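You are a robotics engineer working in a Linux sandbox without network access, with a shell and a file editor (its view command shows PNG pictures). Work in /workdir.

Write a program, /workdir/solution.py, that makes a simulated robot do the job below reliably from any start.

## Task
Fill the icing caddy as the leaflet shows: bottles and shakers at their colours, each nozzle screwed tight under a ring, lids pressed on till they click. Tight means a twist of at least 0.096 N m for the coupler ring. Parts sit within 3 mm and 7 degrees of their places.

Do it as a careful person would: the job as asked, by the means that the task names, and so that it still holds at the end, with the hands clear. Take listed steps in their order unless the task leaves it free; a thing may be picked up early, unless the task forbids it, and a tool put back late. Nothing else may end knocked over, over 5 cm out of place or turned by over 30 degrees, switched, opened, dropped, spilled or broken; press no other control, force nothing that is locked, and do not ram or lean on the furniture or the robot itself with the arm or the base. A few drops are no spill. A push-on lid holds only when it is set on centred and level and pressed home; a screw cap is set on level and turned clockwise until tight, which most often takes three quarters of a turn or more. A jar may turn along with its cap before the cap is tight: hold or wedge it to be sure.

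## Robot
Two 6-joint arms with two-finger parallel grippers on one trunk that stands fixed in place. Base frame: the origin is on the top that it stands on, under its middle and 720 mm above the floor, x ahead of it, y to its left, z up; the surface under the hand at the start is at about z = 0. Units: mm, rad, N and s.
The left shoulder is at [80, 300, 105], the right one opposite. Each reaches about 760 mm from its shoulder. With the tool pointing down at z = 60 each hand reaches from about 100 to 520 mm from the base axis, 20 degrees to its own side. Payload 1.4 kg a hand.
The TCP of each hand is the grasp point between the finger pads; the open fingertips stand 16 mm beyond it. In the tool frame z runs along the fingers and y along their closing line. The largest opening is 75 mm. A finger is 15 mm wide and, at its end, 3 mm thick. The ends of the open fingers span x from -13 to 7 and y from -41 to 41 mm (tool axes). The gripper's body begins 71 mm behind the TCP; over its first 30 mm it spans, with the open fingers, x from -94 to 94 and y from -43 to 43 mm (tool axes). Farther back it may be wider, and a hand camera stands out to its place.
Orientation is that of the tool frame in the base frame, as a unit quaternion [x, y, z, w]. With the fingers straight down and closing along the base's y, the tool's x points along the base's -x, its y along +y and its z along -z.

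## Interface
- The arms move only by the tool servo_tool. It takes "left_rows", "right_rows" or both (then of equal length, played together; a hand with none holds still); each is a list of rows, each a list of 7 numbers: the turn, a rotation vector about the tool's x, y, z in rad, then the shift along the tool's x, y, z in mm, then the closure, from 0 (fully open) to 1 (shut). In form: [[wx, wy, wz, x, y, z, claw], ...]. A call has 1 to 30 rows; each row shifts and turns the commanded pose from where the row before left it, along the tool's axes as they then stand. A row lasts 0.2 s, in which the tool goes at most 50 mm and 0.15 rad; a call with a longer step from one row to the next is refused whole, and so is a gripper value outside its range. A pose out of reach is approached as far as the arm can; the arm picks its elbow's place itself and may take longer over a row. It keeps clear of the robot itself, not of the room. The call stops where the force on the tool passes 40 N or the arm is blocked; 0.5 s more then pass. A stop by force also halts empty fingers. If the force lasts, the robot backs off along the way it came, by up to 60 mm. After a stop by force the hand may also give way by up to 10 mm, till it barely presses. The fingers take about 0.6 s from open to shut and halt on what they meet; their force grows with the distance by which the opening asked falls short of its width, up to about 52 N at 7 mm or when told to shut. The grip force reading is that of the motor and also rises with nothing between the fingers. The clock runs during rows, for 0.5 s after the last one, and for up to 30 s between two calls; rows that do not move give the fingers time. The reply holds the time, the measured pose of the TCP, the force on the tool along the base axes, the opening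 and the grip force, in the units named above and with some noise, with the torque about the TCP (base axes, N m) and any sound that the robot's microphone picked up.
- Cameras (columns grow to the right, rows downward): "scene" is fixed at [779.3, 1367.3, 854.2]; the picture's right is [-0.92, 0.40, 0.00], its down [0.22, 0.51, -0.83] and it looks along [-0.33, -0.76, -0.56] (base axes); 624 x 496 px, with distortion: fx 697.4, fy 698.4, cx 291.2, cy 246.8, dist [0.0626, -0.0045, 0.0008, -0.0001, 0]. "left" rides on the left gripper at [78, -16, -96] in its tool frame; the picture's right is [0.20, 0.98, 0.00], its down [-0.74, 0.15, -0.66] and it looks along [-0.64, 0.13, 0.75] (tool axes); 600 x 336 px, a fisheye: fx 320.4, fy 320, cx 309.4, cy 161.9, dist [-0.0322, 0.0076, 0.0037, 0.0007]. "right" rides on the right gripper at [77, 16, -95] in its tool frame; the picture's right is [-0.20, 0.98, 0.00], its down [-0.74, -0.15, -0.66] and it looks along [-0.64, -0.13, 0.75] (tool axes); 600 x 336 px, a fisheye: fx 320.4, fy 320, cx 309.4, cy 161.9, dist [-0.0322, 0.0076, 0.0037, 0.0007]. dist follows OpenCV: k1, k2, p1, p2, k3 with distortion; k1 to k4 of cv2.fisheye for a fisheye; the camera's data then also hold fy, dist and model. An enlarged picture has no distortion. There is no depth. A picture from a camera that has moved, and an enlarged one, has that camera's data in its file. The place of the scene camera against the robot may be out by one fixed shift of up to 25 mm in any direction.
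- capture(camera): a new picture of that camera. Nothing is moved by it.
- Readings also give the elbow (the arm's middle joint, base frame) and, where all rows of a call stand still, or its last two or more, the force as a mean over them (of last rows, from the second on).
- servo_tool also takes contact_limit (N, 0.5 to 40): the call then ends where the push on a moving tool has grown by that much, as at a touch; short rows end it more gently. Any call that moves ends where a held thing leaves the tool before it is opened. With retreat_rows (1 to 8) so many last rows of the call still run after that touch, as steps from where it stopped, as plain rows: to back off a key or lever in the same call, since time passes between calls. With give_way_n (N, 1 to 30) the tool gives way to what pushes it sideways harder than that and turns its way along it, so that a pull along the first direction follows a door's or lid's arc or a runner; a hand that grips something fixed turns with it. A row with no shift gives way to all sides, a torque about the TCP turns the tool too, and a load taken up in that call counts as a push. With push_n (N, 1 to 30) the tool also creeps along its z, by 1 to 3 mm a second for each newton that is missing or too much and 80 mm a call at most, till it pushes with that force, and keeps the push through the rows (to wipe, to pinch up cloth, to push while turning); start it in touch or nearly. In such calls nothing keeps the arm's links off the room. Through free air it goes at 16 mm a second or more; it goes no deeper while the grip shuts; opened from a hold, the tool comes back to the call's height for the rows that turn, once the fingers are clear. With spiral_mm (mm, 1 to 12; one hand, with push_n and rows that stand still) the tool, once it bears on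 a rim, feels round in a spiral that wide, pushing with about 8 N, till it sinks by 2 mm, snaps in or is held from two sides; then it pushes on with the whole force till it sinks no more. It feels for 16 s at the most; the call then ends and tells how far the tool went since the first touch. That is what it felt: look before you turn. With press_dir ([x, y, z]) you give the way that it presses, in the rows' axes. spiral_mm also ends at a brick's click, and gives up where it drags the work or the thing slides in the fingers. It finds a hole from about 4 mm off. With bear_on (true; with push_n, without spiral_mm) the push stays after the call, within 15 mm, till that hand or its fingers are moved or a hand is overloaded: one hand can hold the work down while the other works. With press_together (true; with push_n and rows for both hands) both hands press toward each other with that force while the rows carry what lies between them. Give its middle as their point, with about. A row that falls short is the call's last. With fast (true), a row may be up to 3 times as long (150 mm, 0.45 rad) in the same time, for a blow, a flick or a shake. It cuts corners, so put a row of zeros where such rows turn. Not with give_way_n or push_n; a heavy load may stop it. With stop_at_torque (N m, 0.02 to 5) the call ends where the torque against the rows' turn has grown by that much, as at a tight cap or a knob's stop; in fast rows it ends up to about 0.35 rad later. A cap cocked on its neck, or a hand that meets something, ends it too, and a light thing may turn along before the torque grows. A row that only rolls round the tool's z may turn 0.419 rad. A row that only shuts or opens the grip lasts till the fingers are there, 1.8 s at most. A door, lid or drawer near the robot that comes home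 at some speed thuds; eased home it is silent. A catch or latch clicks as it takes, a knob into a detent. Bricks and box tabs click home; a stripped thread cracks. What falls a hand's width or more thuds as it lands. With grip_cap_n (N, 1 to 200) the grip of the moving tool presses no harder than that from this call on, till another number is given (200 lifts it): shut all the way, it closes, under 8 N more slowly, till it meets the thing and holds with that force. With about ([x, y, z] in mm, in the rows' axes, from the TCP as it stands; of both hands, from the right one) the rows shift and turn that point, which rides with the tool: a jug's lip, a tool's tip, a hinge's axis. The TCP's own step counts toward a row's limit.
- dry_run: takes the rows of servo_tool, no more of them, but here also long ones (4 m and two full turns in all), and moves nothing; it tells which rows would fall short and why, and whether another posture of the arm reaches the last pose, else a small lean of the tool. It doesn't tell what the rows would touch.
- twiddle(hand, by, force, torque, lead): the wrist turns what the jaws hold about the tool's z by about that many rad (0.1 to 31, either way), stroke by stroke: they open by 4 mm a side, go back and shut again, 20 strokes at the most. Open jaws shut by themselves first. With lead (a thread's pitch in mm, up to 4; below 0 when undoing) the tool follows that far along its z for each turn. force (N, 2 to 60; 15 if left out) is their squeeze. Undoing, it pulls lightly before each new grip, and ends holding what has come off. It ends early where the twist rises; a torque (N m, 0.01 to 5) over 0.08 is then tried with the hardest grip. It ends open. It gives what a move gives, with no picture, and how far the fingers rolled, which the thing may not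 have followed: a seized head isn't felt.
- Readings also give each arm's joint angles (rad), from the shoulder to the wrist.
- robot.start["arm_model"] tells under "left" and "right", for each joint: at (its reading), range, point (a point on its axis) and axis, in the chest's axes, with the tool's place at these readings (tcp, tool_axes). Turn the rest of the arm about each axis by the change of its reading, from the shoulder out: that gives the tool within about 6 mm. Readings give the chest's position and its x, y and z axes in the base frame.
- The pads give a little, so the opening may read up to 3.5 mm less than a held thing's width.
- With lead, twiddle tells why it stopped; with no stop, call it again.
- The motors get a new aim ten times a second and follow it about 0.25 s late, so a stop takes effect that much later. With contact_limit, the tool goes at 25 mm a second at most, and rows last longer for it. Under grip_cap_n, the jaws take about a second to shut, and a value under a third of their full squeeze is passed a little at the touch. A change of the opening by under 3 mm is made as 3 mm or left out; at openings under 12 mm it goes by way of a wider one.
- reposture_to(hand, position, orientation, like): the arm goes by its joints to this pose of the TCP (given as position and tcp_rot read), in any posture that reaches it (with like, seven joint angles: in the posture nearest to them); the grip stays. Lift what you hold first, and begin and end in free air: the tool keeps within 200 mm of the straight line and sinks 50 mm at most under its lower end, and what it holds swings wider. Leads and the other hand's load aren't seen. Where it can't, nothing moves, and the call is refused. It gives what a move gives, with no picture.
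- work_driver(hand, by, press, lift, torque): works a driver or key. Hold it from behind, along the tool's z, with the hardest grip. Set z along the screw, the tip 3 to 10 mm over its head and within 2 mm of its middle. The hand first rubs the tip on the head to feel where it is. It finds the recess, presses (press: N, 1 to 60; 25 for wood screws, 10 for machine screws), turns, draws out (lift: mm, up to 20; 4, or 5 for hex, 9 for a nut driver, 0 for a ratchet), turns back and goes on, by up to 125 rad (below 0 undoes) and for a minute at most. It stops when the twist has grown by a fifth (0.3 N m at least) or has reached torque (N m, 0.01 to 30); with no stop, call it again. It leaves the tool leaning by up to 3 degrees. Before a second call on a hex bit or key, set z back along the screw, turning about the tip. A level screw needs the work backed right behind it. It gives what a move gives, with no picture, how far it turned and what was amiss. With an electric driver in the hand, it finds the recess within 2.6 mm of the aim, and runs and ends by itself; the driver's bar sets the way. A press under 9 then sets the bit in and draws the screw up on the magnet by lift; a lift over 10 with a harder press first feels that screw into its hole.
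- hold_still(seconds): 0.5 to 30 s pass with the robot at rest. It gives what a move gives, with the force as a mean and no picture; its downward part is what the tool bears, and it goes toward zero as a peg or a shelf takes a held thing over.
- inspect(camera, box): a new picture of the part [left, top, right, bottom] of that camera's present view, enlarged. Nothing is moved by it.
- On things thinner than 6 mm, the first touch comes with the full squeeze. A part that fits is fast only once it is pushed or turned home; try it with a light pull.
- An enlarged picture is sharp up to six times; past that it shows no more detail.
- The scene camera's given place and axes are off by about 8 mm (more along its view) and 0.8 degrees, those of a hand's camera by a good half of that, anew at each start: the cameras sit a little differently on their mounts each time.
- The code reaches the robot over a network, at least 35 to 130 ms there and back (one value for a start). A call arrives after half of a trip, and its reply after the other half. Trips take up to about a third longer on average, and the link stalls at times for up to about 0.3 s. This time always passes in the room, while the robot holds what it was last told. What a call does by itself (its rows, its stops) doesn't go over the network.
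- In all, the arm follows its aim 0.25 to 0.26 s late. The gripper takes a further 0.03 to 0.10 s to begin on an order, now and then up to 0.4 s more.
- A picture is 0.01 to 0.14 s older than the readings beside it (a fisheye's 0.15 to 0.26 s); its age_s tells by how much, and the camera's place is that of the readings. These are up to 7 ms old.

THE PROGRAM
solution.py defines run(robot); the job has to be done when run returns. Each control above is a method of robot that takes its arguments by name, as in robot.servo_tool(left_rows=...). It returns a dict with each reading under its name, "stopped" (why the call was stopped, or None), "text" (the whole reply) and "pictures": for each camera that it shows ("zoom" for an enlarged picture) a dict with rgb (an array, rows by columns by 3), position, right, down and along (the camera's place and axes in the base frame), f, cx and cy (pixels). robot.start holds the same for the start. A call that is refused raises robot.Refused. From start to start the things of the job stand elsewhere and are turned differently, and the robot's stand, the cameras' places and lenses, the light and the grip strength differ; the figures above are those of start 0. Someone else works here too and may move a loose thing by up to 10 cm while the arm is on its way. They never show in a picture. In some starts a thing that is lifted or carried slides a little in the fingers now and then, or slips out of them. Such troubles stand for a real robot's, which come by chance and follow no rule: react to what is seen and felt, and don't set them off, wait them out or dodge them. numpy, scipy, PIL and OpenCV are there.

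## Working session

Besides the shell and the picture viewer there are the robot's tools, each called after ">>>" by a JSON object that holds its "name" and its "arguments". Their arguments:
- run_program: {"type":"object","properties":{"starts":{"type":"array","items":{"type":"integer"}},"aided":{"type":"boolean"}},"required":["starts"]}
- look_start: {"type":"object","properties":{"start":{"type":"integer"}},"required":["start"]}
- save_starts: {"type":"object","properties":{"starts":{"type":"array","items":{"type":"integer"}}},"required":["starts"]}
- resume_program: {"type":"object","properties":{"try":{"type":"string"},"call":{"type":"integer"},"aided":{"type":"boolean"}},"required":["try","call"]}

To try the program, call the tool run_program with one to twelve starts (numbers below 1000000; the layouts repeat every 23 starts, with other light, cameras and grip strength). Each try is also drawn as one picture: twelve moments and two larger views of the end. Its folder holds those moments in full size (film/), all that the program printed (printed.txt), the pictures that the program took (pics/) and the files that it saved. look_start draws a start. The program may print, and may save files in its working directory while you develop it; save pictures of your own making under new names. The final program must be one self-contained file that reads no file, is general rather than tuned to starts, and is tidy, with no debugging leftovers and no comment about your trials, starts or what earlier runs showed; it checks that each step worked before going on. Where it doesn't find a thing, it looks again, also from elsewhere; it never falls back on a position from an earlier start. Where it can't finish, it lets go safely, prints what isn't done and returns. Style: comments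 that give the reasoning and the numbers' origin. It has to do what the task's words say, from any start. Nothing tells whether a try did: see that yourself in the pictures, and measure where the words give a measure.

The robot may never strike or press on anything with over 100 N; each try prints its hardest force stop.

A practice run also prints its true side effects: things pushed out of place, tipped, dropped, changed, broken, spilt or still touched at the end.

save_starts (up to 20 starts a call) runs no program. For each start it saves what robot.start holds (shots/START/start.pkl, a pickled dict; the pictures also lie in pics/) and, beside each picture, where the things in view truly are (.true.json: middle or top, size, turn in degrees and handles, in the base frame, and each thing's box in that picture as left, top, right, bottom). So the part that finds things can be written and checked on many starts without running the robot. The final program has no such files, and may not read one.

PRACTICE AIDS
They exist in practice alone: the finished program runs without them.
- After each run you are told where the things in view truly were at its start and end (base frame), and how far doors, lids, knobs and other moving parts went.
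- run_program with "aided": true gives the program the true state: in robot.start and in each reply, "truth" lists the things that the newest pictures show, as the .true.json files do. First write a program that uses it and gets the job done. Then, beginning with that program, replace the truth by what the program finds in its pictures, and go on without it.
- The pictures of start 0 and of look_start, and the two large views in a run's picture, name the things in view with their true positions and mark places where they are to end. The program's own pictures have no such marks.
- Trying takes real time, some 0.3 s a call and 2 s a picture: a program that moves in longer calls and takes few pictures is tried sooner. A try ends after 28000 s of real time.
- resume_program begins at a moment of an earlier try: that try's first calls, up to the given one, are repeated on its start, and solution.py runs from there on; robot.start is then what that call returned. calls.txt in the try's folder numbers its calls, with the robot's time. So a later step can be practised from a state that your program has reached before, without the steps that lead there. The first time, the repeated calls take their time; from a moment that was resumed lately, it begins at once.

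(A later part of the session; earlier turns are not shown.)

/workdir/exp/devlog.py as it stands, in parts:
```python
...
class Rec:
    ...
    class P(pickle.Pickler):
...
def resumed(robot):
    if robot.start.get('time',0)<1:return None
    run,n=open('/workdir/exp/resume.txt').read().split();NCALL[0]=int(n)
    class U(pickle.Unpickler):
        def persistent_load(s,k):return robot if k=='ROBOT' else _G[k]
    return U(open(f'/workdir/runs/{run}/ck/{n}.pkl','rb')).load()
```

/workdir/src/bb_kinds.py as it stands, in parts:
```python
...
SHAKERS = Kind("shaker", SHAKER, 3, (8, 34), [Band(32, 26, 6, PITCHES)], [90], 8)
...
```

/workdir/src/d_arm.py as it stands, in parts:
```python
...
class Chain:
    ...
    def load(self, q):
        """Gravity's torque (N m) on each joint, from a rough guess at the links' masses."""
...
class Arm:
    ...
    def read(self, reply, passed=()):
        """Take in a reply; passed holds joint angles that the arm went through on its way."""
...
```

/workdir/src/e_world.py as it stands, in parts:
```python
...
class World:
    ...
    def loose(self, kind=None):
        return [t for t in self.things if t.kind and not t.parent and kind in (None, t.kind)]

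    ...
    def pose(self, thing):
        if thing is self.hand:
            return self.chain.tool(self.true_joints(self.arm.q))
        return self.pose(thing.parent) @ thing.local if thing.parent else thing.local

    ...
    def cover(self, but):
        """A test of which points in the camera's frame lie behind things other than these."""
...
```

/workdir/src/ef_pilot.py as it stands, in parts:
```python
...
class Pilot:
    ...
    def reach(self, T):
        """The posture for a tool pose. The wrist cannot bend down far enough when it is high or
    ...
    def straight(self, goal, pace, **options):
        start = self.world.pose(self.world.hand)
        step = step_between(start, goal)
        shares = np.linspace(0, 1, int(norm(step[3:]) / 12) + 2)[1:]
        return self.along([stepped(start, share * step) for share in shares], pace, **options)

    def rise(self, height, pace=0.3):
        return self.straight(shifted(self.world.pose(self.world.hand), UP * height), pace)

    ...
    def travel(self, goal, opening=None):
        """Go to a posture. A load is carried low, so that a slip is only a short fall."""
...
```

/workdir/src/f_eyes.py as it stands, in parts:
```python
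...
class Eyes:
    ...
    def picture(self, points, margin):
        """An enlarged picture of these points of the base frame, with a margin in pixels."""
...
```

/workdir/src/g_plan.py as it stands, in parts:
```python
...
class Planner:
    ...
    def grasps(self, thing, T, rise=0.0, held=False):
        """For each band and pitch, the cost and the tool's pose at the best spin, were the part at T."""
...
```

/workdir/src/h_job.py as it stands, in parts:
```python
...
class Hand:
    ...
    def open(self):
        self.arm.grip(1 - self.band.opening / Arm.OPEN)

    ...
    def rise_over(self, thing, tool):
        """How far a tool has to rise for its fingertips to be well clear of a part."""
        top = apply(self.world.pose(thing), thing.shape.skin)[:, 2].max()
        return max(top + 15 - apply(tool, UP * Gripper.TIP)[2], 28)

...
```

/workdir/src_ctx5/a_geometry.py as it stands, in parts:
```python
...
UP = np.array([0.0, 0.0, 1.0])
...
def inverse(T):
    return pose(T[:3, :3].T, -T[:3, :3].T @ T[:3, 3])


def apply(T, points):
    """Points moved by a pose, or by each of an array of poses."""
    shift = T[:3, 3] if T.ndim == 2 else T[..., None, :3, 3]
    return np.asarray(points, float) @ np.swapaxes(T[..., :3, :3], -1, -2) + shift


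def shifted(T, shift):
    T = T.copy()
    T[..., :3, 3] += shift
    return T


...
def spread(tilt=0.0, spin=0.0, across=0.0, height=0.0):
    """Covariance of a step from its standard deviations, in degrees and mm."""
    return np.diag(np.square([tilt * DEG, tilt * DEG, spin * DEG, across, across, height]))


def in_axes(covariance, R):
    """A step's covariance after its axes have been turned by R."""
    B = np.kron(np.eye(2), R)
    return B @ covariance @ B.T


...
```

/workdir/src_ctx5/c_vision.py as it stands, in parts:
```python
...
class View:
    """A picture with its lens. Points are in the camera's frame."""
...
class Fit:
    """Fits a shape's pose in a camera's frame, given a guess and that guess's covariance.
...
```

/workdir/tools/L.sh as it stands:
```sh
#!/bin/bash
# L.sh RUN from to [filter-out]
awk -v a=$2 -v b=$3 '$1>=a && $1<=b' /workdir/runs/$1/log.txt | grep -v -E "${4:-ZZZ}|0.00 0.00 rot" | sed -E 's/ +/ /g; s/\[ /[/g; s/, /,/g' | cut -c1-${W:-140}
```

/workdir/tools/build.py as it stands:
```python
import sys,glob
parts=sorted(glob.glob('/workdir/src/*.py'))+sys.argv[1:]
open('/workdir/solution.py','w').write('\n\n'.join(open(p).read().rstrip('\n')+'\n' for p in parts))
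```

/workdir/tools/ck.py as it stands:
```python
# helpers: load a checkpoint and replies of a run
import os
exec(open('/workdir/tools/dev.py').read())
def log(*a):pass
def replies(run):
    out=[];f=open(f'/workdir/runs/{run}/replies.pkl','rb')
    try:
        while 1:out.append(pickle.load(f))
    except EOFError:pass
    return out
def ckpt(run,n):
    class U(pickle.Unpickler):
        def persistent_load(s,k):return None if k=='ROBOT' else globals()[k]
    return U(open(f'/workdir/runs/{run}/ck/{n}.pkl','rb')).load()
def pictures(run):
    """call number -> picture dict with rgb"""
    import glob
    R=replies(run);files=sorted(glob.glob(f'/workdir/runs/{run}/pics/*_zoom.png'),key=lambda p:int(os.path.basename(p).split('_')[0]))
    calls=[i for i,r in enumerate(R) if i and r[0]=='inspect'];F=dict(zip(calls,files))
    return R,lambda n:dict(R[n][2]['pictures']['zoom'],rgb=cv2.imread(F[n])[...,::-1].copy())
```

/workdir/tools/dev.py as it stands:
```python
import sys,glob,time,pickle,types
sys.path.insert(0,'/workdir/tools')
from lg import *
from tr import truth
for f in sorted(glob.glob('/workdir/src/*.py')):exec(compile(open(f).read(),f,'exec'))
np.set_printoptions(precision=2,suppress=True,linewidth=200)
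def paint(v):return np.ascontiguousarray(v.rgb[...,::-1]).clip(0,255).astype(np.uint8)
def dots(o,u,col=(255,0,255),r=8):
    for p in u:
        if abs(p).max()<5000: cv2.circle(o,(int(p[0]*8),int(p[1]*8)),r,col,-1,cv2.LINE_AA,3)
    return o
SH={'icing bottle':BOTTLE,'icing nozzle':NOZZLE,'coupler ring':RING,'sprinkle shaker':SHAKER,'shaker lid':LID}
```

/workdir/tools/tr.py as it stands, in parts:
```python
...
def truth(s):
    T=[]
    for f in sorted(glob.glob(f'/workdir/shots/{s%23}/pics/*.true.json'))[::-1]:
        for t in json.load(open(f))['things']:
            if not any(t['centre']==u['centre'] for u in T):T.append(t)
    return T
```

>>> {"name": "resume_program", "arguments": {"try": "025_start1", "call": 73}}

```text
start 1: the program ran to its end; ended at 84 s after 11 calls; force stops 0; side effects: none; picture: runs/027_start1/film.png
truly, at the start (base frame, mm): sprinkle shaker middle [620.0, 528.0, 32.0], turned -82.0 degrees; icing bottle middle [496.0, 334.0, 49.0], turned 37.0 degrees; icing nozzle middle [406.0, 314.0, 22.0], turned 42.0 degrees; icing bottle middle [681.0, 315.0, 49.0], turned -100.0 degrees; icing nozzle middle [271.0, 354.0, 16.0], turned -169.0 degrees; icing bottle middle [636.0, 453.0, 49.0], turned -87.0 degrees; icing nozzle middle [223.0, 222.0, 22.0], turned -70.0 degrees; icing bottle middle [718.0, 400.0, 49.0], turned -135.0 degrees; icing nozzle middle [223.0, 166.0, 22.0], turned -135.0 degrees; sprinkle shaker middle [507.0, 577.0, 16.0], turned 43.0 degrees; sprinkle shaker middle [444.0, 395.0, 32.0], turned 51.0 degrees; coupler ring middle [209.0, 53.0, 14.0], turned -135.0 degrees; coupler ring middle [159.0, 4.0, 14.0], turned -135.0 degrees; coupler ring middle [174.0, 193.0, 11.0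], turned -53.0 degrees; coupler ring middle [122.0, 81.0, 14.0], turned 40.0 degrees; shaker lid middle [258.0, 4.0, 13.0], turned -135.0 degrees
truly, at the end (base frame, mm): sprinkle shaker middle [620.0, 528.0, 32.0], turned -82.0 degrees; icing bottle middle [466.0, 186.0, 55.0], turned -45.0 degrees; icing nozzle middle [406.0, 314.0, 22.0], turned 42.0 degrees; icing bottle middle [681.0, 315.0, 49.0], turned -100.0 degrees; icing nozzle middle [271.0, 354.0, 16.0], turned -169.0 degrees; icing bottle middle [636.0, 453.0, 49.0], turned -87.0 degrees; icing nozzle middle [223.0, 222.0, 22.0], turned -70.0 degrees; icing bottle middle [718.0, 400.0, 49.0], turned -135.0 degrees; sprinkle shaker middle [507.0, 577.0, 16.0], turned 43.0 degrees; sprinkle shaker middle [444.0, 395.0, 32.0], turned 51.0 degrees; coupler ring middle [174.0, 193.0, 11.0], turned -53.0 degrees; coupler ring middle [122.0, 81.0, 14.0], turned 40.0 degrees; shaker lid middle [258.0, 4.0, 13.0], turned -135.0 degrees; shaker lid middle [308.0, -42.0, 13.0], turned 178.0 degrees; flags drawer middle [437.0, -484.0, 42.0], slid to 0.0 (shut 0.0, open 220.0); teal class t-shirt middle [804.0, 659.0, 32.0], its own corners (two of the hem, then the upper outer ends) [[745.0, 711.0, 1.0], [802.0, 666.0, 1.0], [769.0, 554.0, 1.0], [820.0, 752.0, 1.0]], the middle of its top edge [848.0, 583.0, 5.0], 21% lying open
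truly, parts that move: flags drawer slides from 0 (shut) to 220 (open) mm: 0 at the start, 0 to 0 on the way, 0 at the end
a 0.69 [11.7  3.9 26.6] [ 1.2 -1.5 -0.7] [0.29, 0.95, 0.51, 0.96, 0.14, 0.18] [-3.4, -1.5, -0.9] [285.0, 368.1, 257.9] 0.167
a2 0.68 [11.5  3.9 25.4] [ 1.3 -1.4 -0.7] [0.29, 0.95, 0.51, 0.97, 0.14, 0.18] [-3.4, -1.5, -0.9] [285.0, 368.1, 257.9] 0.187
sleep1 0.74 [4.1 1.6 3.3] [ 0.5  0.3 -0.7] [0.29, 0.95, 0.51, 0.97, 0.14, 0.18] [-3.4, -1.5, -0.9] [285.0, 368.1, 257.9] 0.185
sleep2 0.74 [4.2 1.6 3.3] [ 0.5  0.3 -0.8] [0.29, 0.95, 0.5, 0.97, 0.14, 0.18] [-3.4, -1.5, -0.9] [285.0, 368.1, 257.9] 0.183
hold 0.75 [4.8 1.6 3.6] [ 0.5  0.2 -0.8] [0.29, 0.95, 0.5, 0.97, 0.14, 0.18] [-2.7, -1.3, 0.2] [286.9, 368.0, 255.8] 0.168
hold 0.72 [4.7 1.7 3.8] [ 0.4  1.5 -0.8] [0.29, 0.95, 0.5, 0.97, 0.14, 0.18] [-3.0, -1.1, -1.5] [286.9, 368.0, 255.8] 0.164
hold 0.73 [4.7 1.7 3.8] [ 0.4  1.5 -0.7] [0.29, 0.95, 0.5, 0.98, 0.14, 0.18] [-2.5, -1.5, -0.4] [286.9, 368.0, 255.8] 0.192
```

```bash
cd /workdir && cat > exp/e1.py <<'E'
def run(robot):
    robot=Rec(robot);j=J[0]=resumed(robot);W=j.world
    def probe(tag,part):
        T=W.pose(part);P=[]
        for dt in (0,0.4,0.4,0.8):
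            time.sleep(dt);P.append(j.eyes.picture(apply(T,part.shape.skin),25))
        C=W.pose(W.camera);out=[]
        for p in P:
            f=Fit(View(p,0.7),part.shape,inverse(C)@T,in_axes(spread(.5,1,3,3),C[:3,:3].T),W.cover([part]),3);out.append(apply(f.pose,UP*part.shape.height/2))
        print(tag,'%.2f'%f.score,j.arm.q[2].round(2),*[(o-out[-1])[:2] for o in out[:-1]])
    for kind in (SHAKERS,LIDS,NOZZLES):
      for part in W.loose(kind)[:2]:
        c,tools=j.planner.grasps(part,W.pose(part));band,tool=tools[c.argmin()];rise=j.hand.rise_over(part,tool)
        j.pilot.travel(j.pilot.reach(shifted(tool,UP*(rise+10))),band.opening);probe('travel',part)
        j.pilot.straight(shifted(tool,UP*(rise-5)),0.2);probe('down',part)
        j.pilot.rise(30);probe('rise',part)
E
python3 tools/build.py exp/devlog.py exp/e1.py
```

```text
(no output)
```

>>> {"name": "resume_program", "arguments": {"try": "025_start1", "call": 73}}

```text
start 1: the program ran to its end; ended at 151 s after 90 calls; force stops 0; side effects: none; picture: runs/028_start1/film.png
truly, at the start (base frame, mm): sprinkle shaker middle [620.0, 528.0, 32.0], turned -82.0 degrees; icing bottle middle [496.0, 334.0, 49.0], turned 37.0 degrees; icing nozzle middle [406.0, 314.0, 22.0], turned 42.0 degrees; icing bottle middle [681.0, 315.0, 49.0], turned -100.0 degrees; icing nozzle middle [271.0, 354.0, 16.0], turned -169.0 degrees; icing bottle middle [636.0, 453.0, 49.0], turned -87.0 degrees; icing nozzle middle [223.0, 222.0, 22.0], turned -70.0 degrees; icing bottle middle [718.0, 400.0, 49.0], turned -135.0 degrees; icing nozzle middle [223.0, 166.0, 22.0], turned -135.0 degrees; sprinkle shaker middle [507.0, 577.0, 16.0], turned 43.0 degrees; sprinkle shaker middle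 [444.0, 395.0, 32.0], turned 51.0 degrees; coupler ring middle [209.0, 53.0, 14.0], turned -135.0 degrees; coupler ring middle [159.0, 4.0, 14.0], turned -135.0 degrees; coupler ring middle [174.0, 193.0, 11.0], turned -53.0 degrees; coupler ring middle [122.0, 81.0, 14.0], turned 40.0 degrees; shaker lid middle [258.0, 4.0, 13.0], turned -135.0 degrees
truly, at the end (base frame, mm): sprinkle shaker middle [620.0, 528.0, 32.0], turned -82.0 degrees; icing bottle middle [466.0, 186.0, 55.0], turned -45.0 degrees; icing nozzle middle [406.0, 314.0, 22.0], turned 42.0 degrees; icing bottle middle [681.0, 315.0, 49.0], turned -100.0 degrees; icing nozzle middle [271.0, 354.0, 16.0], turned -169.0 degrees; icing bottle middle [636.0, 453.0, 49.0], turned -87.0 degrees; icing nozzle middle [223.0, 222.0, 22.0], turned -70.0 degrees; icing bottle middle [718.0, 400.0, 49.0], turned -135.0 degrees; icing nozzle middle [223.0, 166.0, 22.0], turned -135.0 degrees; sprinkle shaker middle [507.0, 577.0, 16.0], turned 43.0 degrees; sprinkle shaker middle [444.0, 395.0, 32.0], turned 51.0 degrees; coupler ring middle [209.0, 53.0, 14.0], turned -135.0 degrees; coupler ring middle [174.0, 193.0, 11.0], turned -53.0 degrees; coupler ring middle [122.0, 81.0, 14.0], turned 40.0 degrees; shaker lid middle [258.0, 4.0, 13.0], turned -135.0 degrees; shaker lid middle [308.0, -42.0, 13.0], turned 178.0 degrees
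travel 0.76 0.55 [ 1.2 -2.2] [-0.4  4. ] [0.1 0.1]
down 0.65 0.59 [0.5 0. ] [ 0.1 -0.2] [ 0.1 -0.4]
rise 0.77 0.5 [ 0.6 -4.5] [0.  0.2] [0.  0.1]
travel 0.66 1.29 [-1.4  3.1] [-0.1 -0. ] [-0.1 -0. ]
down 0.66 1.35 [ 0.4 -0.9] [-0.  -0.2] [-0.  -0.1]
rise 0.65 1.23 [ 0.2 -0.6] [-0.1  0.1] [-0.   0.1]
travel 0.82 1.58 [0.4 0.2] [-0.2 -0.3] [-0.1 -0.1]
down 0.79 1.63 [-0.4  0.1] [-0.2 -0.3] [-0.1 -0.2]
rise 0.84 1.53 [-0.2  0. ] [0.  0.4] [-0.   0.3]
travel 0.86 1.45 [ 0.3 -0.9] [ 0.  -0.3] [-0.  -0.2]
down 0.85 1.5 [0.  0.1] [-0.1 -0.1] [-0.1 -0.1]
rise 0.87 1.41 [-0.1  0.2] [-0.   0.4] [-0.   0.2]
travel 0.74 2.23 [-1.1  0.8] [ 0.1 -0.2] [ 0.1 -0.1]
down 0.73 2.27 [-0.3  0.1] [ 0.1 -0.2] [ 0.1 -0.1]
rise 0.74 2.16 [ 0.3 -0. ] [-0.1  0.2] [-0.1  0.2]
travel 0.72 2.08 [0.3 0.1] [-0.  -0.2] [-0.  -0.1]
down 0.72 2.13 [-0.1  0.1] [-0.  -0.2] [-0.  -0.1]
rise 0.72 2.03 [0. 0.] [-0.   0.3] [-0.   0.2]
```

```bash
cd /workdir && grep -h "PLAN nozzle" runs/022_start7/log.txt runs/020_start7/log.txt | sed -E 's/ +/ /g' | cut -c1-170; W=170 tools/L.sh 025_start7 205 272 "guess|route|fit (ring|lid|shaker|bottle|Board|Caddy)|CHECK"; echo; W=170 tools/L.sh 025_start2 405 433 "guess|route|fit (ring|lid|shaker|bottle|Board|Caddy)|CHECK|move"
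```

```text
158 PLAN nozzle of the pink bottle 2.8 at [ 158.6 -530.7 6. ] lean 0 w 19.4 q [-1.14, 0.18, 2.05, 0.93, 0.03, -0.09] tilt 1 halt None
178 PLAN nozzle of the blue bottle 2.8 at [ 68. -469.7 -0.1] lean 0 w 19.4 q [-1.58, -0.14, 2.38, 0.9, 0.03, 0.27] tilt 1 halt None
200 PLAN nozzle of the green bottle 3.0 at [ 117. -621.9 -0. ] lean 0 w 19.4 q [-1.38, 0.33, 1.85, 0.84, 0.02, -0.08] tilt 7 halt None
224 PLAN nozzle of the orange bottle 19.4 at [ 142.6 -316.9 0. ] lean 0 w 19.4 q [-0.38, -0.04, 2.46, 1.11, -0.04, 0.14] tilt 22 halt (array([ 381. , -231.2, 6. ]), 0)
247 PLAN nozzle of the orange bottle 14.0 at [ 139.9 -319.1 -0. ] lean 0 w 19.4 q [-0.54, -0.07, 2.49, 1.1, -0.07, 0.24] tilt 21 halt (array([ 381.1, -231.2, 6. ]), 0)
270 PLAN nozzle of the orange bottle 3.4 at [ 381. -234.1 6.1] lean 0 w 19.4 q [0.2, 0.35, 1.83, 0.86, 0.0, 0.08] tilt 7 halt None
205 move [-1. 0. -0. -1. -3. -2.] t 243.3 F [0.6,-0.5,1.4] M [0.03,0.03,0.02] open 31.5 gf 0.0 
206 fit nozzle 0.58 1.00 rot [0.3 -0.7 0.7] xyz [1.4 0.6 -0.7]
206 pickmiss rot [-0.3 -0.2 0.1] xyz [0.1 -1.8 -0.7]
207 grip t 244.6 F [0.0,0.3,4.0] M [0.06,0.01,0.03] open 22.5 gf 23.6 
208 move [1. 2. -7. 6. 1. -0.] t 245.9 F [0.2,0.3,-1.8] M [-0.02,-0.02,-0.01] open 22.5 gf 23.6 
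209 fit nozzle 0.60 0.86 rot [2. 0.2 0.6] xyz [-0.1 0.1 -0.2]
210 move [3. -12. 15. -8. -2. -1.] t 248.9 F [-1.7,1.2,-0.3] M [-0.01,-0.03,0.04] open 22.5 gf 23.9 
211 fit nozzle 0.58 0.86 rot [0.7 0.2 0.3] xyz [-0. -0.1 0.4]
212 move [-1. 6. 2. -1. -6. -2.] t 251.1 F [2.1,-1.9,0.4] M [0.06,0.04,0.05] open 22.5 gf 23.9 
213 fit nozzle 0.54 0.86 rot [0.4 0.2 0.3] xyz [-0. -0.1 0.3]
213 hover rot [0.6 0.1 -0.1] xyz [1.4 -0.4 11.3]
214 move [-2. 6. 1. -2. -4. 0.] t 253.2 F [1.4,-1.9,0.9] M [0.01,0.01,0.02] open 22.5 gf 23.8 
215 fit nozzle 0.55 0.86 rot [0.3 0.1 0.2] xyz [-0. -0. 0.4]
215 hover rot [0.4 0.4 -0.2] xyz [-0.6 -0.6 9.9]
216 move [-1. -4. -7. 9. -2. -4.] t 255.2 F [1.5,-1.0,3.2] M [0.13,-0.01,-0.04] open 22.5 gf 24.2 
217 fit nozzle 0.60 0.84 rot [-0.2 0.1 0.2] xyz [0. 0.1 -0.2]
217 pushed rot [-0.5 -0.6 0.3] xyz [1.2 -0.5 -0.6]
220 move [0. -8. 1. -4. -0. 1.] t 259.2 F [-1.8,1.4,-1.8] M [-0.02,-0.03,0.02] open 31.5 gf 0.2 
221 fit nozzle 0.67 1.00 rot [0.5 0.3 0.4] xyz [0.3 -0.4 0.1]
221 placed [True,True] rot [0.6 0.2 -35. ] xyz [0.1 0.3 -0.3]
221 PLAN nozzle of the orange bottle 26.0 at [140.3 -317.1 0. ] lean 0 w 19.5 q [-0.53,-0.08,2.49,1.11,-0.08,0.24] tilt 22 halt (array([382.3,-230.6,6. ]),0)
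224 move [1. -14. 1. 5. 7. 5.] t 262.6 F [0.9,-0.5,0.8] M [0.02,0.03,0.05] open 31.5 gf 0.1 
225 fit nozzle 0.69 0.93 rot [-0. 0.2 0.1] xyz [2.1 2.4 0.6]
226 move [2. 13. -1. 2. 6. -2.] t 264.2 F [-0.7,-1.2,0.7] M [-0.02,0.03,-0.03] open 31.5 gf 0.0 
227 move [2. 4. -7. 22. -0. -3.] t 265.9 F [1.7,-1.6,6.1] M [0.04,-0.07,-0.04] open 31.5 gf 0.1 
228 fit nozzle 0.63 1.00 rot [-0.2 0.2 -0.1] xyz [0.6 2.4 0.4]
228 pickmiss rot [0.5 0.7 0.2] xyz [-2.2 1.8 1.6]
229 move [1. -8. -19. 22. -7. -13.] t 268.0 F [2.5,-4.5,15.3] M [0.06,-0.28,-0.03] open 31.5 gf 0.1 
230 fit nozzle 0.68 1.00 rot [-0.1 -0.2 0.1] xyz [-0.1 0.4 0.5]
230 pickmiss rot [-0.1 -0.8 0.3] xyz [3.7 -1.5 3.8]
231 move [-5. -8. -16. 24. -10. -5.] t 270.1 F [3.0,-5.7,17.6] M [0.04,-0.36,-0.13] open 31.5 gf 0.1 
232 fit nozzle 0.68 1.00 rot [-0. -0.5 0.6] xyz [-0.3 0.2 0.7]
232 pickmiss rot [0.1 -0.5 0.1] xyz [2.5 -0.7 3.9]
233 move [-3. -6. -15. 24. -10. 1.] t 272.2 F [4.8,-7.0,19.5] M [0.09,-0.44,-0.08] open 31.5 gf 0.0 
234 fit nozzle 0.66 1.00 rot [-0.2 -0.1 0.1] xyz [-0.1 0.3 0.9]
234 pickmiss rot [0.1 -0.3 -0.2] xyz [2.1 -0.4 3.7]
235 move [-3. -5. -12. 24. -11. -4.] t 274.2 F [3.9,-7.6,22.6] M [0.09,-0.39,-0.11] open 31.5 gf 0.0 
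235 TROUBLE the fingers cannot be brought to a nozzle
236 move [7. 3. 6. -25. 4. 19.] t 276.0 F [-1.0,0.0,-0.7] M [-0.01,-0.06,-0.02] open 31.5 gf 0.0 
237 move [-2. -1. 6. -11. 11. -8.] t 280.9 F [0.4,0.4,-1.6] M [-0.05,0.02,0.02] open 0.0 gf 0.2 
238 fit nozzle 0.55 1.00 rot [0.1 -0.1 -0. ] xyz [-0.1 -0.1 0.2]
238 fit nozzle 0.56 1.00 rot [0.2 0. 0. ] xyz [0.1 0.1 -1. ]
238 fit nozzle 0.51 1.00 rot [0.4 0. 0. ] xyz [0.1 0.4 -0.9]
238 PLAN nozzle of the orange bottle 45.3 at [142.8 -318.8 -0.3] lean 0 w 19.5 q [-0.39,-0.04,2.46,1.11,-0.04,0.14] tilt 22 halt (array([382.3,-230.6,6. ]),0)
241 move [4. 2. 31. -37. 13. 9.] t 286.9 F [1.9,-1.3,-0.2] M [0.01,0.01,-0.02] open 32.0 gf 0.0 
242 fit nozzle 0.51 0.97 rot [0. 0. 0.2] xyz [-0.3 -0.5 -0.7]
243 move [1. -20. -5. 13. 18. 13.] t 287.7 F [0.5,0.2,0.8] M [0.01,-0.01,-0.01] open 32.0 gf 0.2 
244 move [6. -86. -79. 153. 17. 15.] t 288.7 F [0.8,-1.0,-0.1] M [0.03,0.02,-0.01] open 32.0 gf 0.0 
245 fit nozzle 0.48 0.99 rot [-0.2 0.2 0.1] xyz [0.9 0.5 0.1]
245 pickmiss rot [-1.2 -0.5 -0.2] xyz [-0.5 -2.4 31.2]
247 move [0. -68. -74. 141. 12. 6.] t 290.4 F [0.9,-0.3,1.3] M [0.0,0.06,0.0] open 32.0 gf 0.1 
248 fit nozzle 0.54 0.97 rot [-0. 0.3 0. ] xyz [1. 0.3 0.2]
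248 pickmiss rot [-0.8 -0. -0.1] xyz [0. -2.8 28.1]
250 move [-3. -56. -70. 131. 13. 4.] t 292.0 F [0.1,-1.0,0.5] M [-0.03,-0.01,0.0] open 32.0 gf 0.0 
251 fit nozzle 0.52 0.97 rot [0.2 0.6 -1.1] xyz [0.7 -0.6 0.4]
251 pickmiss rot [-0.7 0.2 -0. ] xyz [0.6 -3. 25.3]
253 move [-4. -54. -71. 127. 13. 4.] t 293.7 F [0.4,0.5,0.8] M [-0.07,0.01,-0.02] open 32.0 gf 0.0 
254 fit nozzle 0.61 0.98 rot [-0.1 0.3 -0.1] xyz [0.4 0.4 -0.5]
254 pickmiss rot [-0.8 0.1 -0. ] xyz [0.9 -3.1 24.4]
256 move [-7. -50. -70. 123. 13. 4.] t 295.3 F [0.9,-1.1,0.3] M [0.0,0.04,0.06] open 32.0 gf 0.0 
256 TROUBLE the fingers cannot be brought to a nozzle
258 move [3. 10. -5. -9. -13. 5.] t 297.9 F [-1.1,0.0,-0.8] M [-0.01,-0.01,0.03] open 32.0 gf 0.0 
259 move [-1. 6. -4. 0. 4. -9.] t 303.1 F [0.8,0.5,-1.2] M [-0.05,0.04,0.01] open 0.0 gf 0.0 
260 fit nozzle 0.53 1.00 rot [0.1 -0. 0. ] xyz [-0. 0. -0.2]
260 fit nozzle 0.55 1.00 rot [0.2 0.1 0. ] xyz [0. 0.4 -1. ]
260 fit nozzle 0.51 1.00 rot [0.3 0.1 0. ] xyz [-0.2 0.3 -0.8]
260 TROUBLE no nozzle is to be found within reach
261 move [2. 2. -3. -30. 0. -8.] t 305.6 F [0.5,0.4,-1.8] M [0.04,0.02,-0.02] open 0.0 gf 0.2 
262 move [-5. 29. 21. -23. -1. 4.] t 307.2 F [-0.9,0.4,0.6] M [0.04,-0.05,0.04] open 0.0 gf 0.0 
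263 fit nozzle 0.57 1.00 rot [0. -0. -0.] xyz [-0.2 -0.3 0.5]
263 fit nozzle 0.56 1.00 rot [0.1 0. 0. ] xyz [0.1 0.4 -0.9]
263 fit nozzle 0.57 1.00 rot [0.1 0.1 0. ] xyz [-0.1 0.4 -0.9]
264 move [-3. -19. 12. -7. -1. -4.] t 309.6 F [0.2,0.6,0.8] M [0.05,-0.02,-0.04] open 0.0 gf 0.2 
269 move [1. 23. 5. -9. 7. 4.] t 314.8 F [0.5,-0.1,-0.2] M [0.02,0.03,-0.04] open 0.0 gf 0.0 
271 found nozzle [141.9 -318.2 16. ] 0 0.60 [77. 58. 27.]
271 TROUBLE no nozzle is to be found within reach
272 move [10. -2. 7. -30. -3. 0.] t 319.2 F [1.3,0.3,0.9] M [-0.05,0.0,-0.02] open 0.0 gf 0.1 

405 fit nozzle 0.69 0.81 rot [-0.2 -0.4 -0.4] xyz [-0.2 -1. 1.8]
407 fit nozzle 0.71 0.80 rot [-0. -0.3 -0.2] xyz [-0.1 -0.4 1.2]
407 hover rot [-0.2 -0.5 -0. ] xyz [2.6 0.2 12.7]
409 fit nozzle 0.73 0.80 rot [-0. -0.2 -0.2] xyz [-0. -0.2 0.9]
409 hover rot [0.3 -0. 0.4] xyz [-0.1 2.3 12.8]
411 fit nozzle 0.70 0.80 rot [-0. -0.2 -0.1] xyz [-0. -0.1 0.6]
411 hover rot [-0.4 -0.1 -0.2] xyz [-0.7 -0.1 13.4]
413 fit nozzle 0.69 0.80 rot [-0.5 -0.2 -0.1] xyz [-0. 0.1 0.6]
413 pushed rot [-0.3 -0.6 -0.1] xyz [-1.2 0.5 6.9]
415 fit nozzle 0.75 0.82 rot [-0.3 -0.2 -0.2] xyz [-0.1 -0. 0.5]
418 fit nozzle 0.67 0.80 rot [-0.2 -0.2 -0.2] xyz [-0.1 -0.1 0.5]
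420 fit nozzle 0.65 0.80 rot [-0.1 -0.2 -0.2] xyz [-0.1 -0.1 0.4]
420 hover rot [-0.2 0.1 0.1] xyz [1.4 -0.5 13. ]
422 fit nozzle 0.63 0.81 rot [-0.3 -0.1 -0.1] xyz [0. -0. 0.2]
422 pushed rot [-0.5 -0.6 -0.1] xyz [-0.3 0.1 0.8]
426 fit nozzle 0.67 1.00 rot [-0.1 0.1 0.1] xyz [-0.3 0.4 -0.2]
426 placed [True,True] rot [0.1 -0.1 40. ] xyz [0.3 -0.1 0.4]
426 TROUBLE no nozzle is to be found within reach
429 fit nozzle 0.70 1.00 rot [0.2 0.2 0.1] xyz [0.1 0.3 -0.5]
429 fit nozzle 0.64 1.00 rot [0.3 0.1 0. ] xyz [0.2 0.7 -1.2]
429 fit nozzle 0.58 1.00 rot [-0.1 -0.1 -0. ] xyz [-0.1 0.3 -1. ]
432 found nozzle [136.7 -335.8 18.3] 20 0.64 [76. 59. 27.]
432 TROUBLE no nozzle is to be found within reach
```

```bash
cd /workdir && export OPENBLAS_NUM_THREADS=1; timeout 200 python3 - <<'E'
exec(open('/workdir/tools/ck.py').read())
R,pic=pictures('025_start7')
ims=[pic(n)['rgb'][...,::-1] for n in (225,228,234,271)]
cv2.imwrite('v/a.png',cv2.resize(np.hstack(ims),None,fx=.6,fy=.6,interpolation=cv2.INTER_AREA))
import json,glob
for s in range(23):
    S=pickle.load(open(f'shots/{s}/start.pkl','rb'));sc=S['pictures']['scene'];e,a=np.array(sc['position']),np.array(sc['along']);y=300 if (e-a*e[2]/a[2])[1]>0 else -300
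    T=truth(s);out=[]
    for t in T:
        p=np.array(t['middle']);d=np.hypot(p[0]-60,p[1]-y)
        if d<150 and any(k in t['name'] for k in ('nozzle','ring','lid','shaker','bottle')):out.append((t['name'].split()[-1],int(d),int(p[0]),int(p[1]),int(p[2])))
    print(s,y,out)
E
```

```text
Traceback (most recent call last):
  File "<stdin>", line 10, in <module>
KeyError: 'middle'
```

View /workdir/v/a.png

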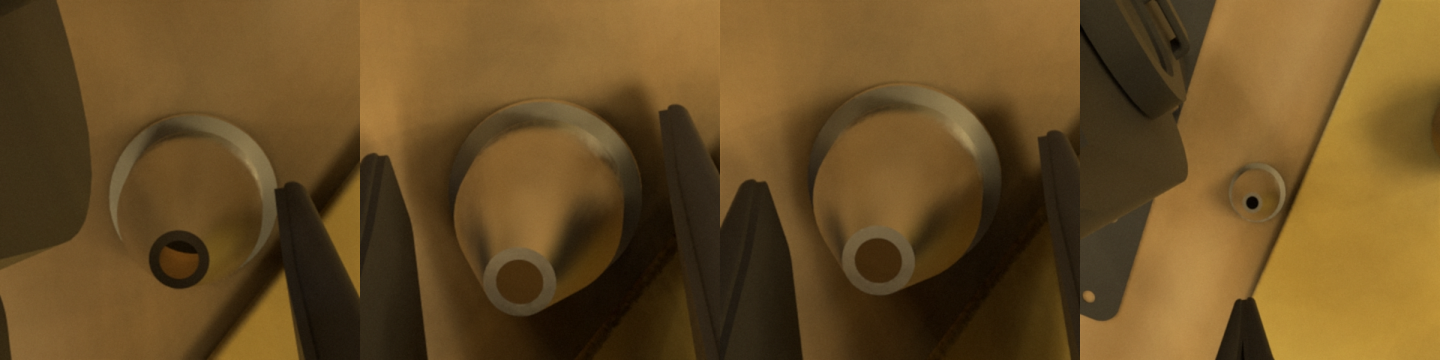

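```bash
cd /workdir; wc -l src/*.py; cat src/a_geometry.py src/bb_kinds.py
```

```text
   135 src/a_geometry.py
   221 src/b_shapes.py
    45 src/bb_kinds.py
   222 src/c_vision.py
   209 src/d_arm.py
   193 src/e_world.py
    92 src/ee_room.py
   112 src/ef_pilot.py
   292 src/f_eyes.py
   126 src/g_plan.py
   467 src/h_job.py
    12 src/i_run.py
  2126 total
import contextlib
import itertools

import cv2
import numpy as np
from scipy.ndimage import gaussian_filter1d, minimum_filter
from scipy.optimize import linear_sum_assignment
from scipy.spatial.transform import Rotation

cv2.setNumThreads(1)  # the pictures are small, and the room's clock runs on processor time

# ---------------------------------------------------------------------------------------------
# Geometry. A pose is a 4 x 4 matrix; lengths are in mm and angles in rad. A "step" is a small
# change of a pose: a rotation vector about the pose's own origin, then a shift (parent's axes).
# ---------------------------------------------------------------------------------------------
DEG = np.pi / 180
UP = np.array([0.0, 0.0, 1.0])


def dot(a, b):
    return np.einsum("...i,...i->...", a, b)


def norm(v):
    return np.sqrt(dot(v, v))


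def unit(v):
    v = np.asarray(v, float)
    return v / np.maximum(norm(v), 1e-12)[..., None]


def wrap(angle, period=2 * np.pi):
    return (angle + period / 2) % period - period / 2


def bearing(v):
    return np.arctan2(v[1], v[0])


def heading(angle):
    return np.array([np.cos(angle), np.sin(angle), 0.0])


def rotation(vector):
    return cv2.Rodrigues(np.asarray(vector, float))[0]


def about(axis, angle):
    """Rotation about coordinate axis 0, 1 or 2; the angle may be an array."""
    c, s = np.cos(angle), np.sin(angle)
    i, j = (axis + 1) % 3, (axis + 2) % 3
    R = np.zeros(np.shape(angle) + (3, 3))
    R[..., axis, axis] = 1
    R[..., i, i], R[..., i, j], R[..., j, i], R[..., j, j] = c, -s, s, c
    return R


def turn_onto(a, b):
    """The least rotation that takes the unit vector a onto b."""
    axis = np.cross(a, b)
    if norm(axis) < 1e-9:
        axis = np.cross(a, [0.6, 0.8, 0.0] if abs(a[2]) > 0.5 else UP)
    return rotation(unit(axis) * np.arctan2(norm(np.cross(a, b)), a @ b))


def pose(R=np.eye(3), p=(0.0, 0.0, 0.0)):
    R, p = np.asarray(R), np.asarray(p)
    T = np.zeros(np.broadcast_shapes(R.shape[:-2], p.shape[:-1]) + (4, 4))
    T[..., :3, :3], T[..., :3, 3], T[..., 3, 3] = R, p, 1
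    return T


def inverse(T):
    return pose(T[:3, :3].T, -T[:3, :3].T @ T[:3, 3])


def apply(T, points):
    """Points moved by a pose, or by each of an array of poses."""
    shift = T[:3, 3] if T.ndim == 2 else T[..., None, :3, 3]
    return np.asarray(points, float) @ np.swapaxes(T[..., :3, :3], -1, -2) + shift


def shifted(T, shift):
    T = T.copy()
    T[..., :3, 3] += shift
    return T


def stepped(T, step):
    return pose(rotation(step[:3]) @ T[:3, :3], T[:3, 3] + step[3:])


def step_between(A, B):
    turn = Rotation.from_matrix(B[:3, :3] @ A[:3, :3].T).as_rotvec()
    return np.r_[turn, B[:3, 3] - A[:3, 3]]


def lean(T):
    """Angle between a pose's z axis and the vertical."""
    return np.arccos(np.clip(T[2, 2], -1, 1))


def spread(tilt=0.0, spin=0.0, across=0.0, height=0.0):
    """Covariance of a step from its standard deviations, in degrees and mm."""
    return np.diag(np.square([tilt * DEG, tilt * DEG, spin * DEG, across, across, height]))


def in_axes(covariance, R):
    """A step's covariance after its axes have been turned by R."""
    B = np.kron(np.eye(2), R)
    return B @ covariance @ B.T


def box_distance(points, half):
    d = np.abs(points) - half
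    return norm(np.maximum(d, 0)) + np.minimum(d.max(-1), 0)


def segment_distance(points, a, b):
    t = np.clip(dot(points - a, b - a) / dot(b - a, b - a), 0, 1)
    return norm(points - a - t[..., None] * (b - a))


def polygon_distance(points, corners):
    """Signed distance of plane points from a polygon, negative inside."""
    distance = np.full(points.shape[:-1], np.inf)
    inside = np.zeros(points.shape[:-1], bool)
    x, y = points[..., 0], points[..., 1]
    for a, b in zip(corners, np.roll(corners, -1, 0)):
        distance = np.minimum(distance, segment_distance(points, a, b))
        if a[1] != b[1]:
            crossing = a[0] + (y - a[1]) * (b[0] - a[0]) / (b[1] - a[1])
            inside ^= ((a[1] > y) != (b[1] > y)) & (x < crossing)
    return np.where(inside, -distance, distance)
def laid(shape, tilt, turn):
    """The pose of a shape that leans by tilt toward the bearing turn (degrees) and touches z = 0."""
    T = pose(about(2, turn * DEG) @ about(1, tilt * DEG))
    return shifted(T, -UP * apply(T, shape.skin)[:, 2].min())


class Band:
    """A belt round a part by which it is held, from the height low up.

    tools holds the tool's poses in the part's frame, by pitch and by spin about the part's axis.
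    At a pitch of 0 the fingers point along that axis; at a positive one the camera is uppermost.
    """

    def __init__(self, width, low, bite, pitches, spins=24):
        self.width, self.pitches = width, np.array(pitches) * DEG
        self.opening = width + 12  # 6 mm a side is three times the arm's usual miss
        # The axis crosses the pads bite mm behind their ends, which are 12.6 mm wide.
        middle = low + np.maximum(bite * np.cos(self.pitches), 0) + 6.3 * np.abs(np.sin(self.pitches))
        R = about(1, np.pi + self.pitches)
        tools = pose(R, middle[:, None] * UP - R @ [0.5, 0, Gripper.TIP - bite])
        self.tools = pose(about(2, np.arange(spins) * 2 * np.pi / spins)) @ tools[:, None]


class Kind:
    """A kind of part: how many there are, how one may rest, and where it is held."""

    def __init__(self, name, shape, count, paint, bands, tilts, rights, turns=(0,)):
        self.name, self.shape, self.count, self.bands = name, shape, count, bands
        self.paint = circle(paint[0], UP * paint[1], 16)[0]  # points that show its colour
        self.tilts = tilts  # the leans at which it rests when it does not stand, in degrees
        self.rights = rights  # let go at this lean, half of that at which it tips, it stands up
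        self.standing = [laid(shape, 0, turn) for turn in turns]
        self.fallen = [[laid(shape, tilt, turn) for turn in range(0, 360, 15 if tilt < 180 else 360)]
                       for tilt in tilts]


PITCHES = [0] + [side * p for p in (7, 14, *range(21, 120, 7)) for side in (-1, 1)]
BOTTLES = Kind("bottle", BOTTLE, 4, (17, 52), [Band(40, 38, 12, PITCHES, 4),
                                               Band(24.6, 64.5, 6, range(-70, 30, 7))],
               [90], 8, range(0, 90, 15))
NOZZLES = Kind("nozzle", NOZZLE, 4, (3, 20), [Band(19.5, 3.8, 4.5, PITCHES)], [104.5], 25)
RINGS = Kind("ring", RING, 4, (14, 13), [Band(34.1, 2.5, 5, PITCHES + [140, -140])], [90, 180], 25)
SHAKERS = Kind("shaker", SHAKER, 3, (8, 34), [Band(32, 26, 6, PITCHES)], [90], 8)
LIDS = Kind("lid", LID, 3, (12, 11), [Band(34.5, 2, 5, PITCHES + [140, -140])], [90, 180], 25, (0, 22))
KINDS = (BOTTLES, NOZZLES, RINGS, SHAKERS, LIDS)
```

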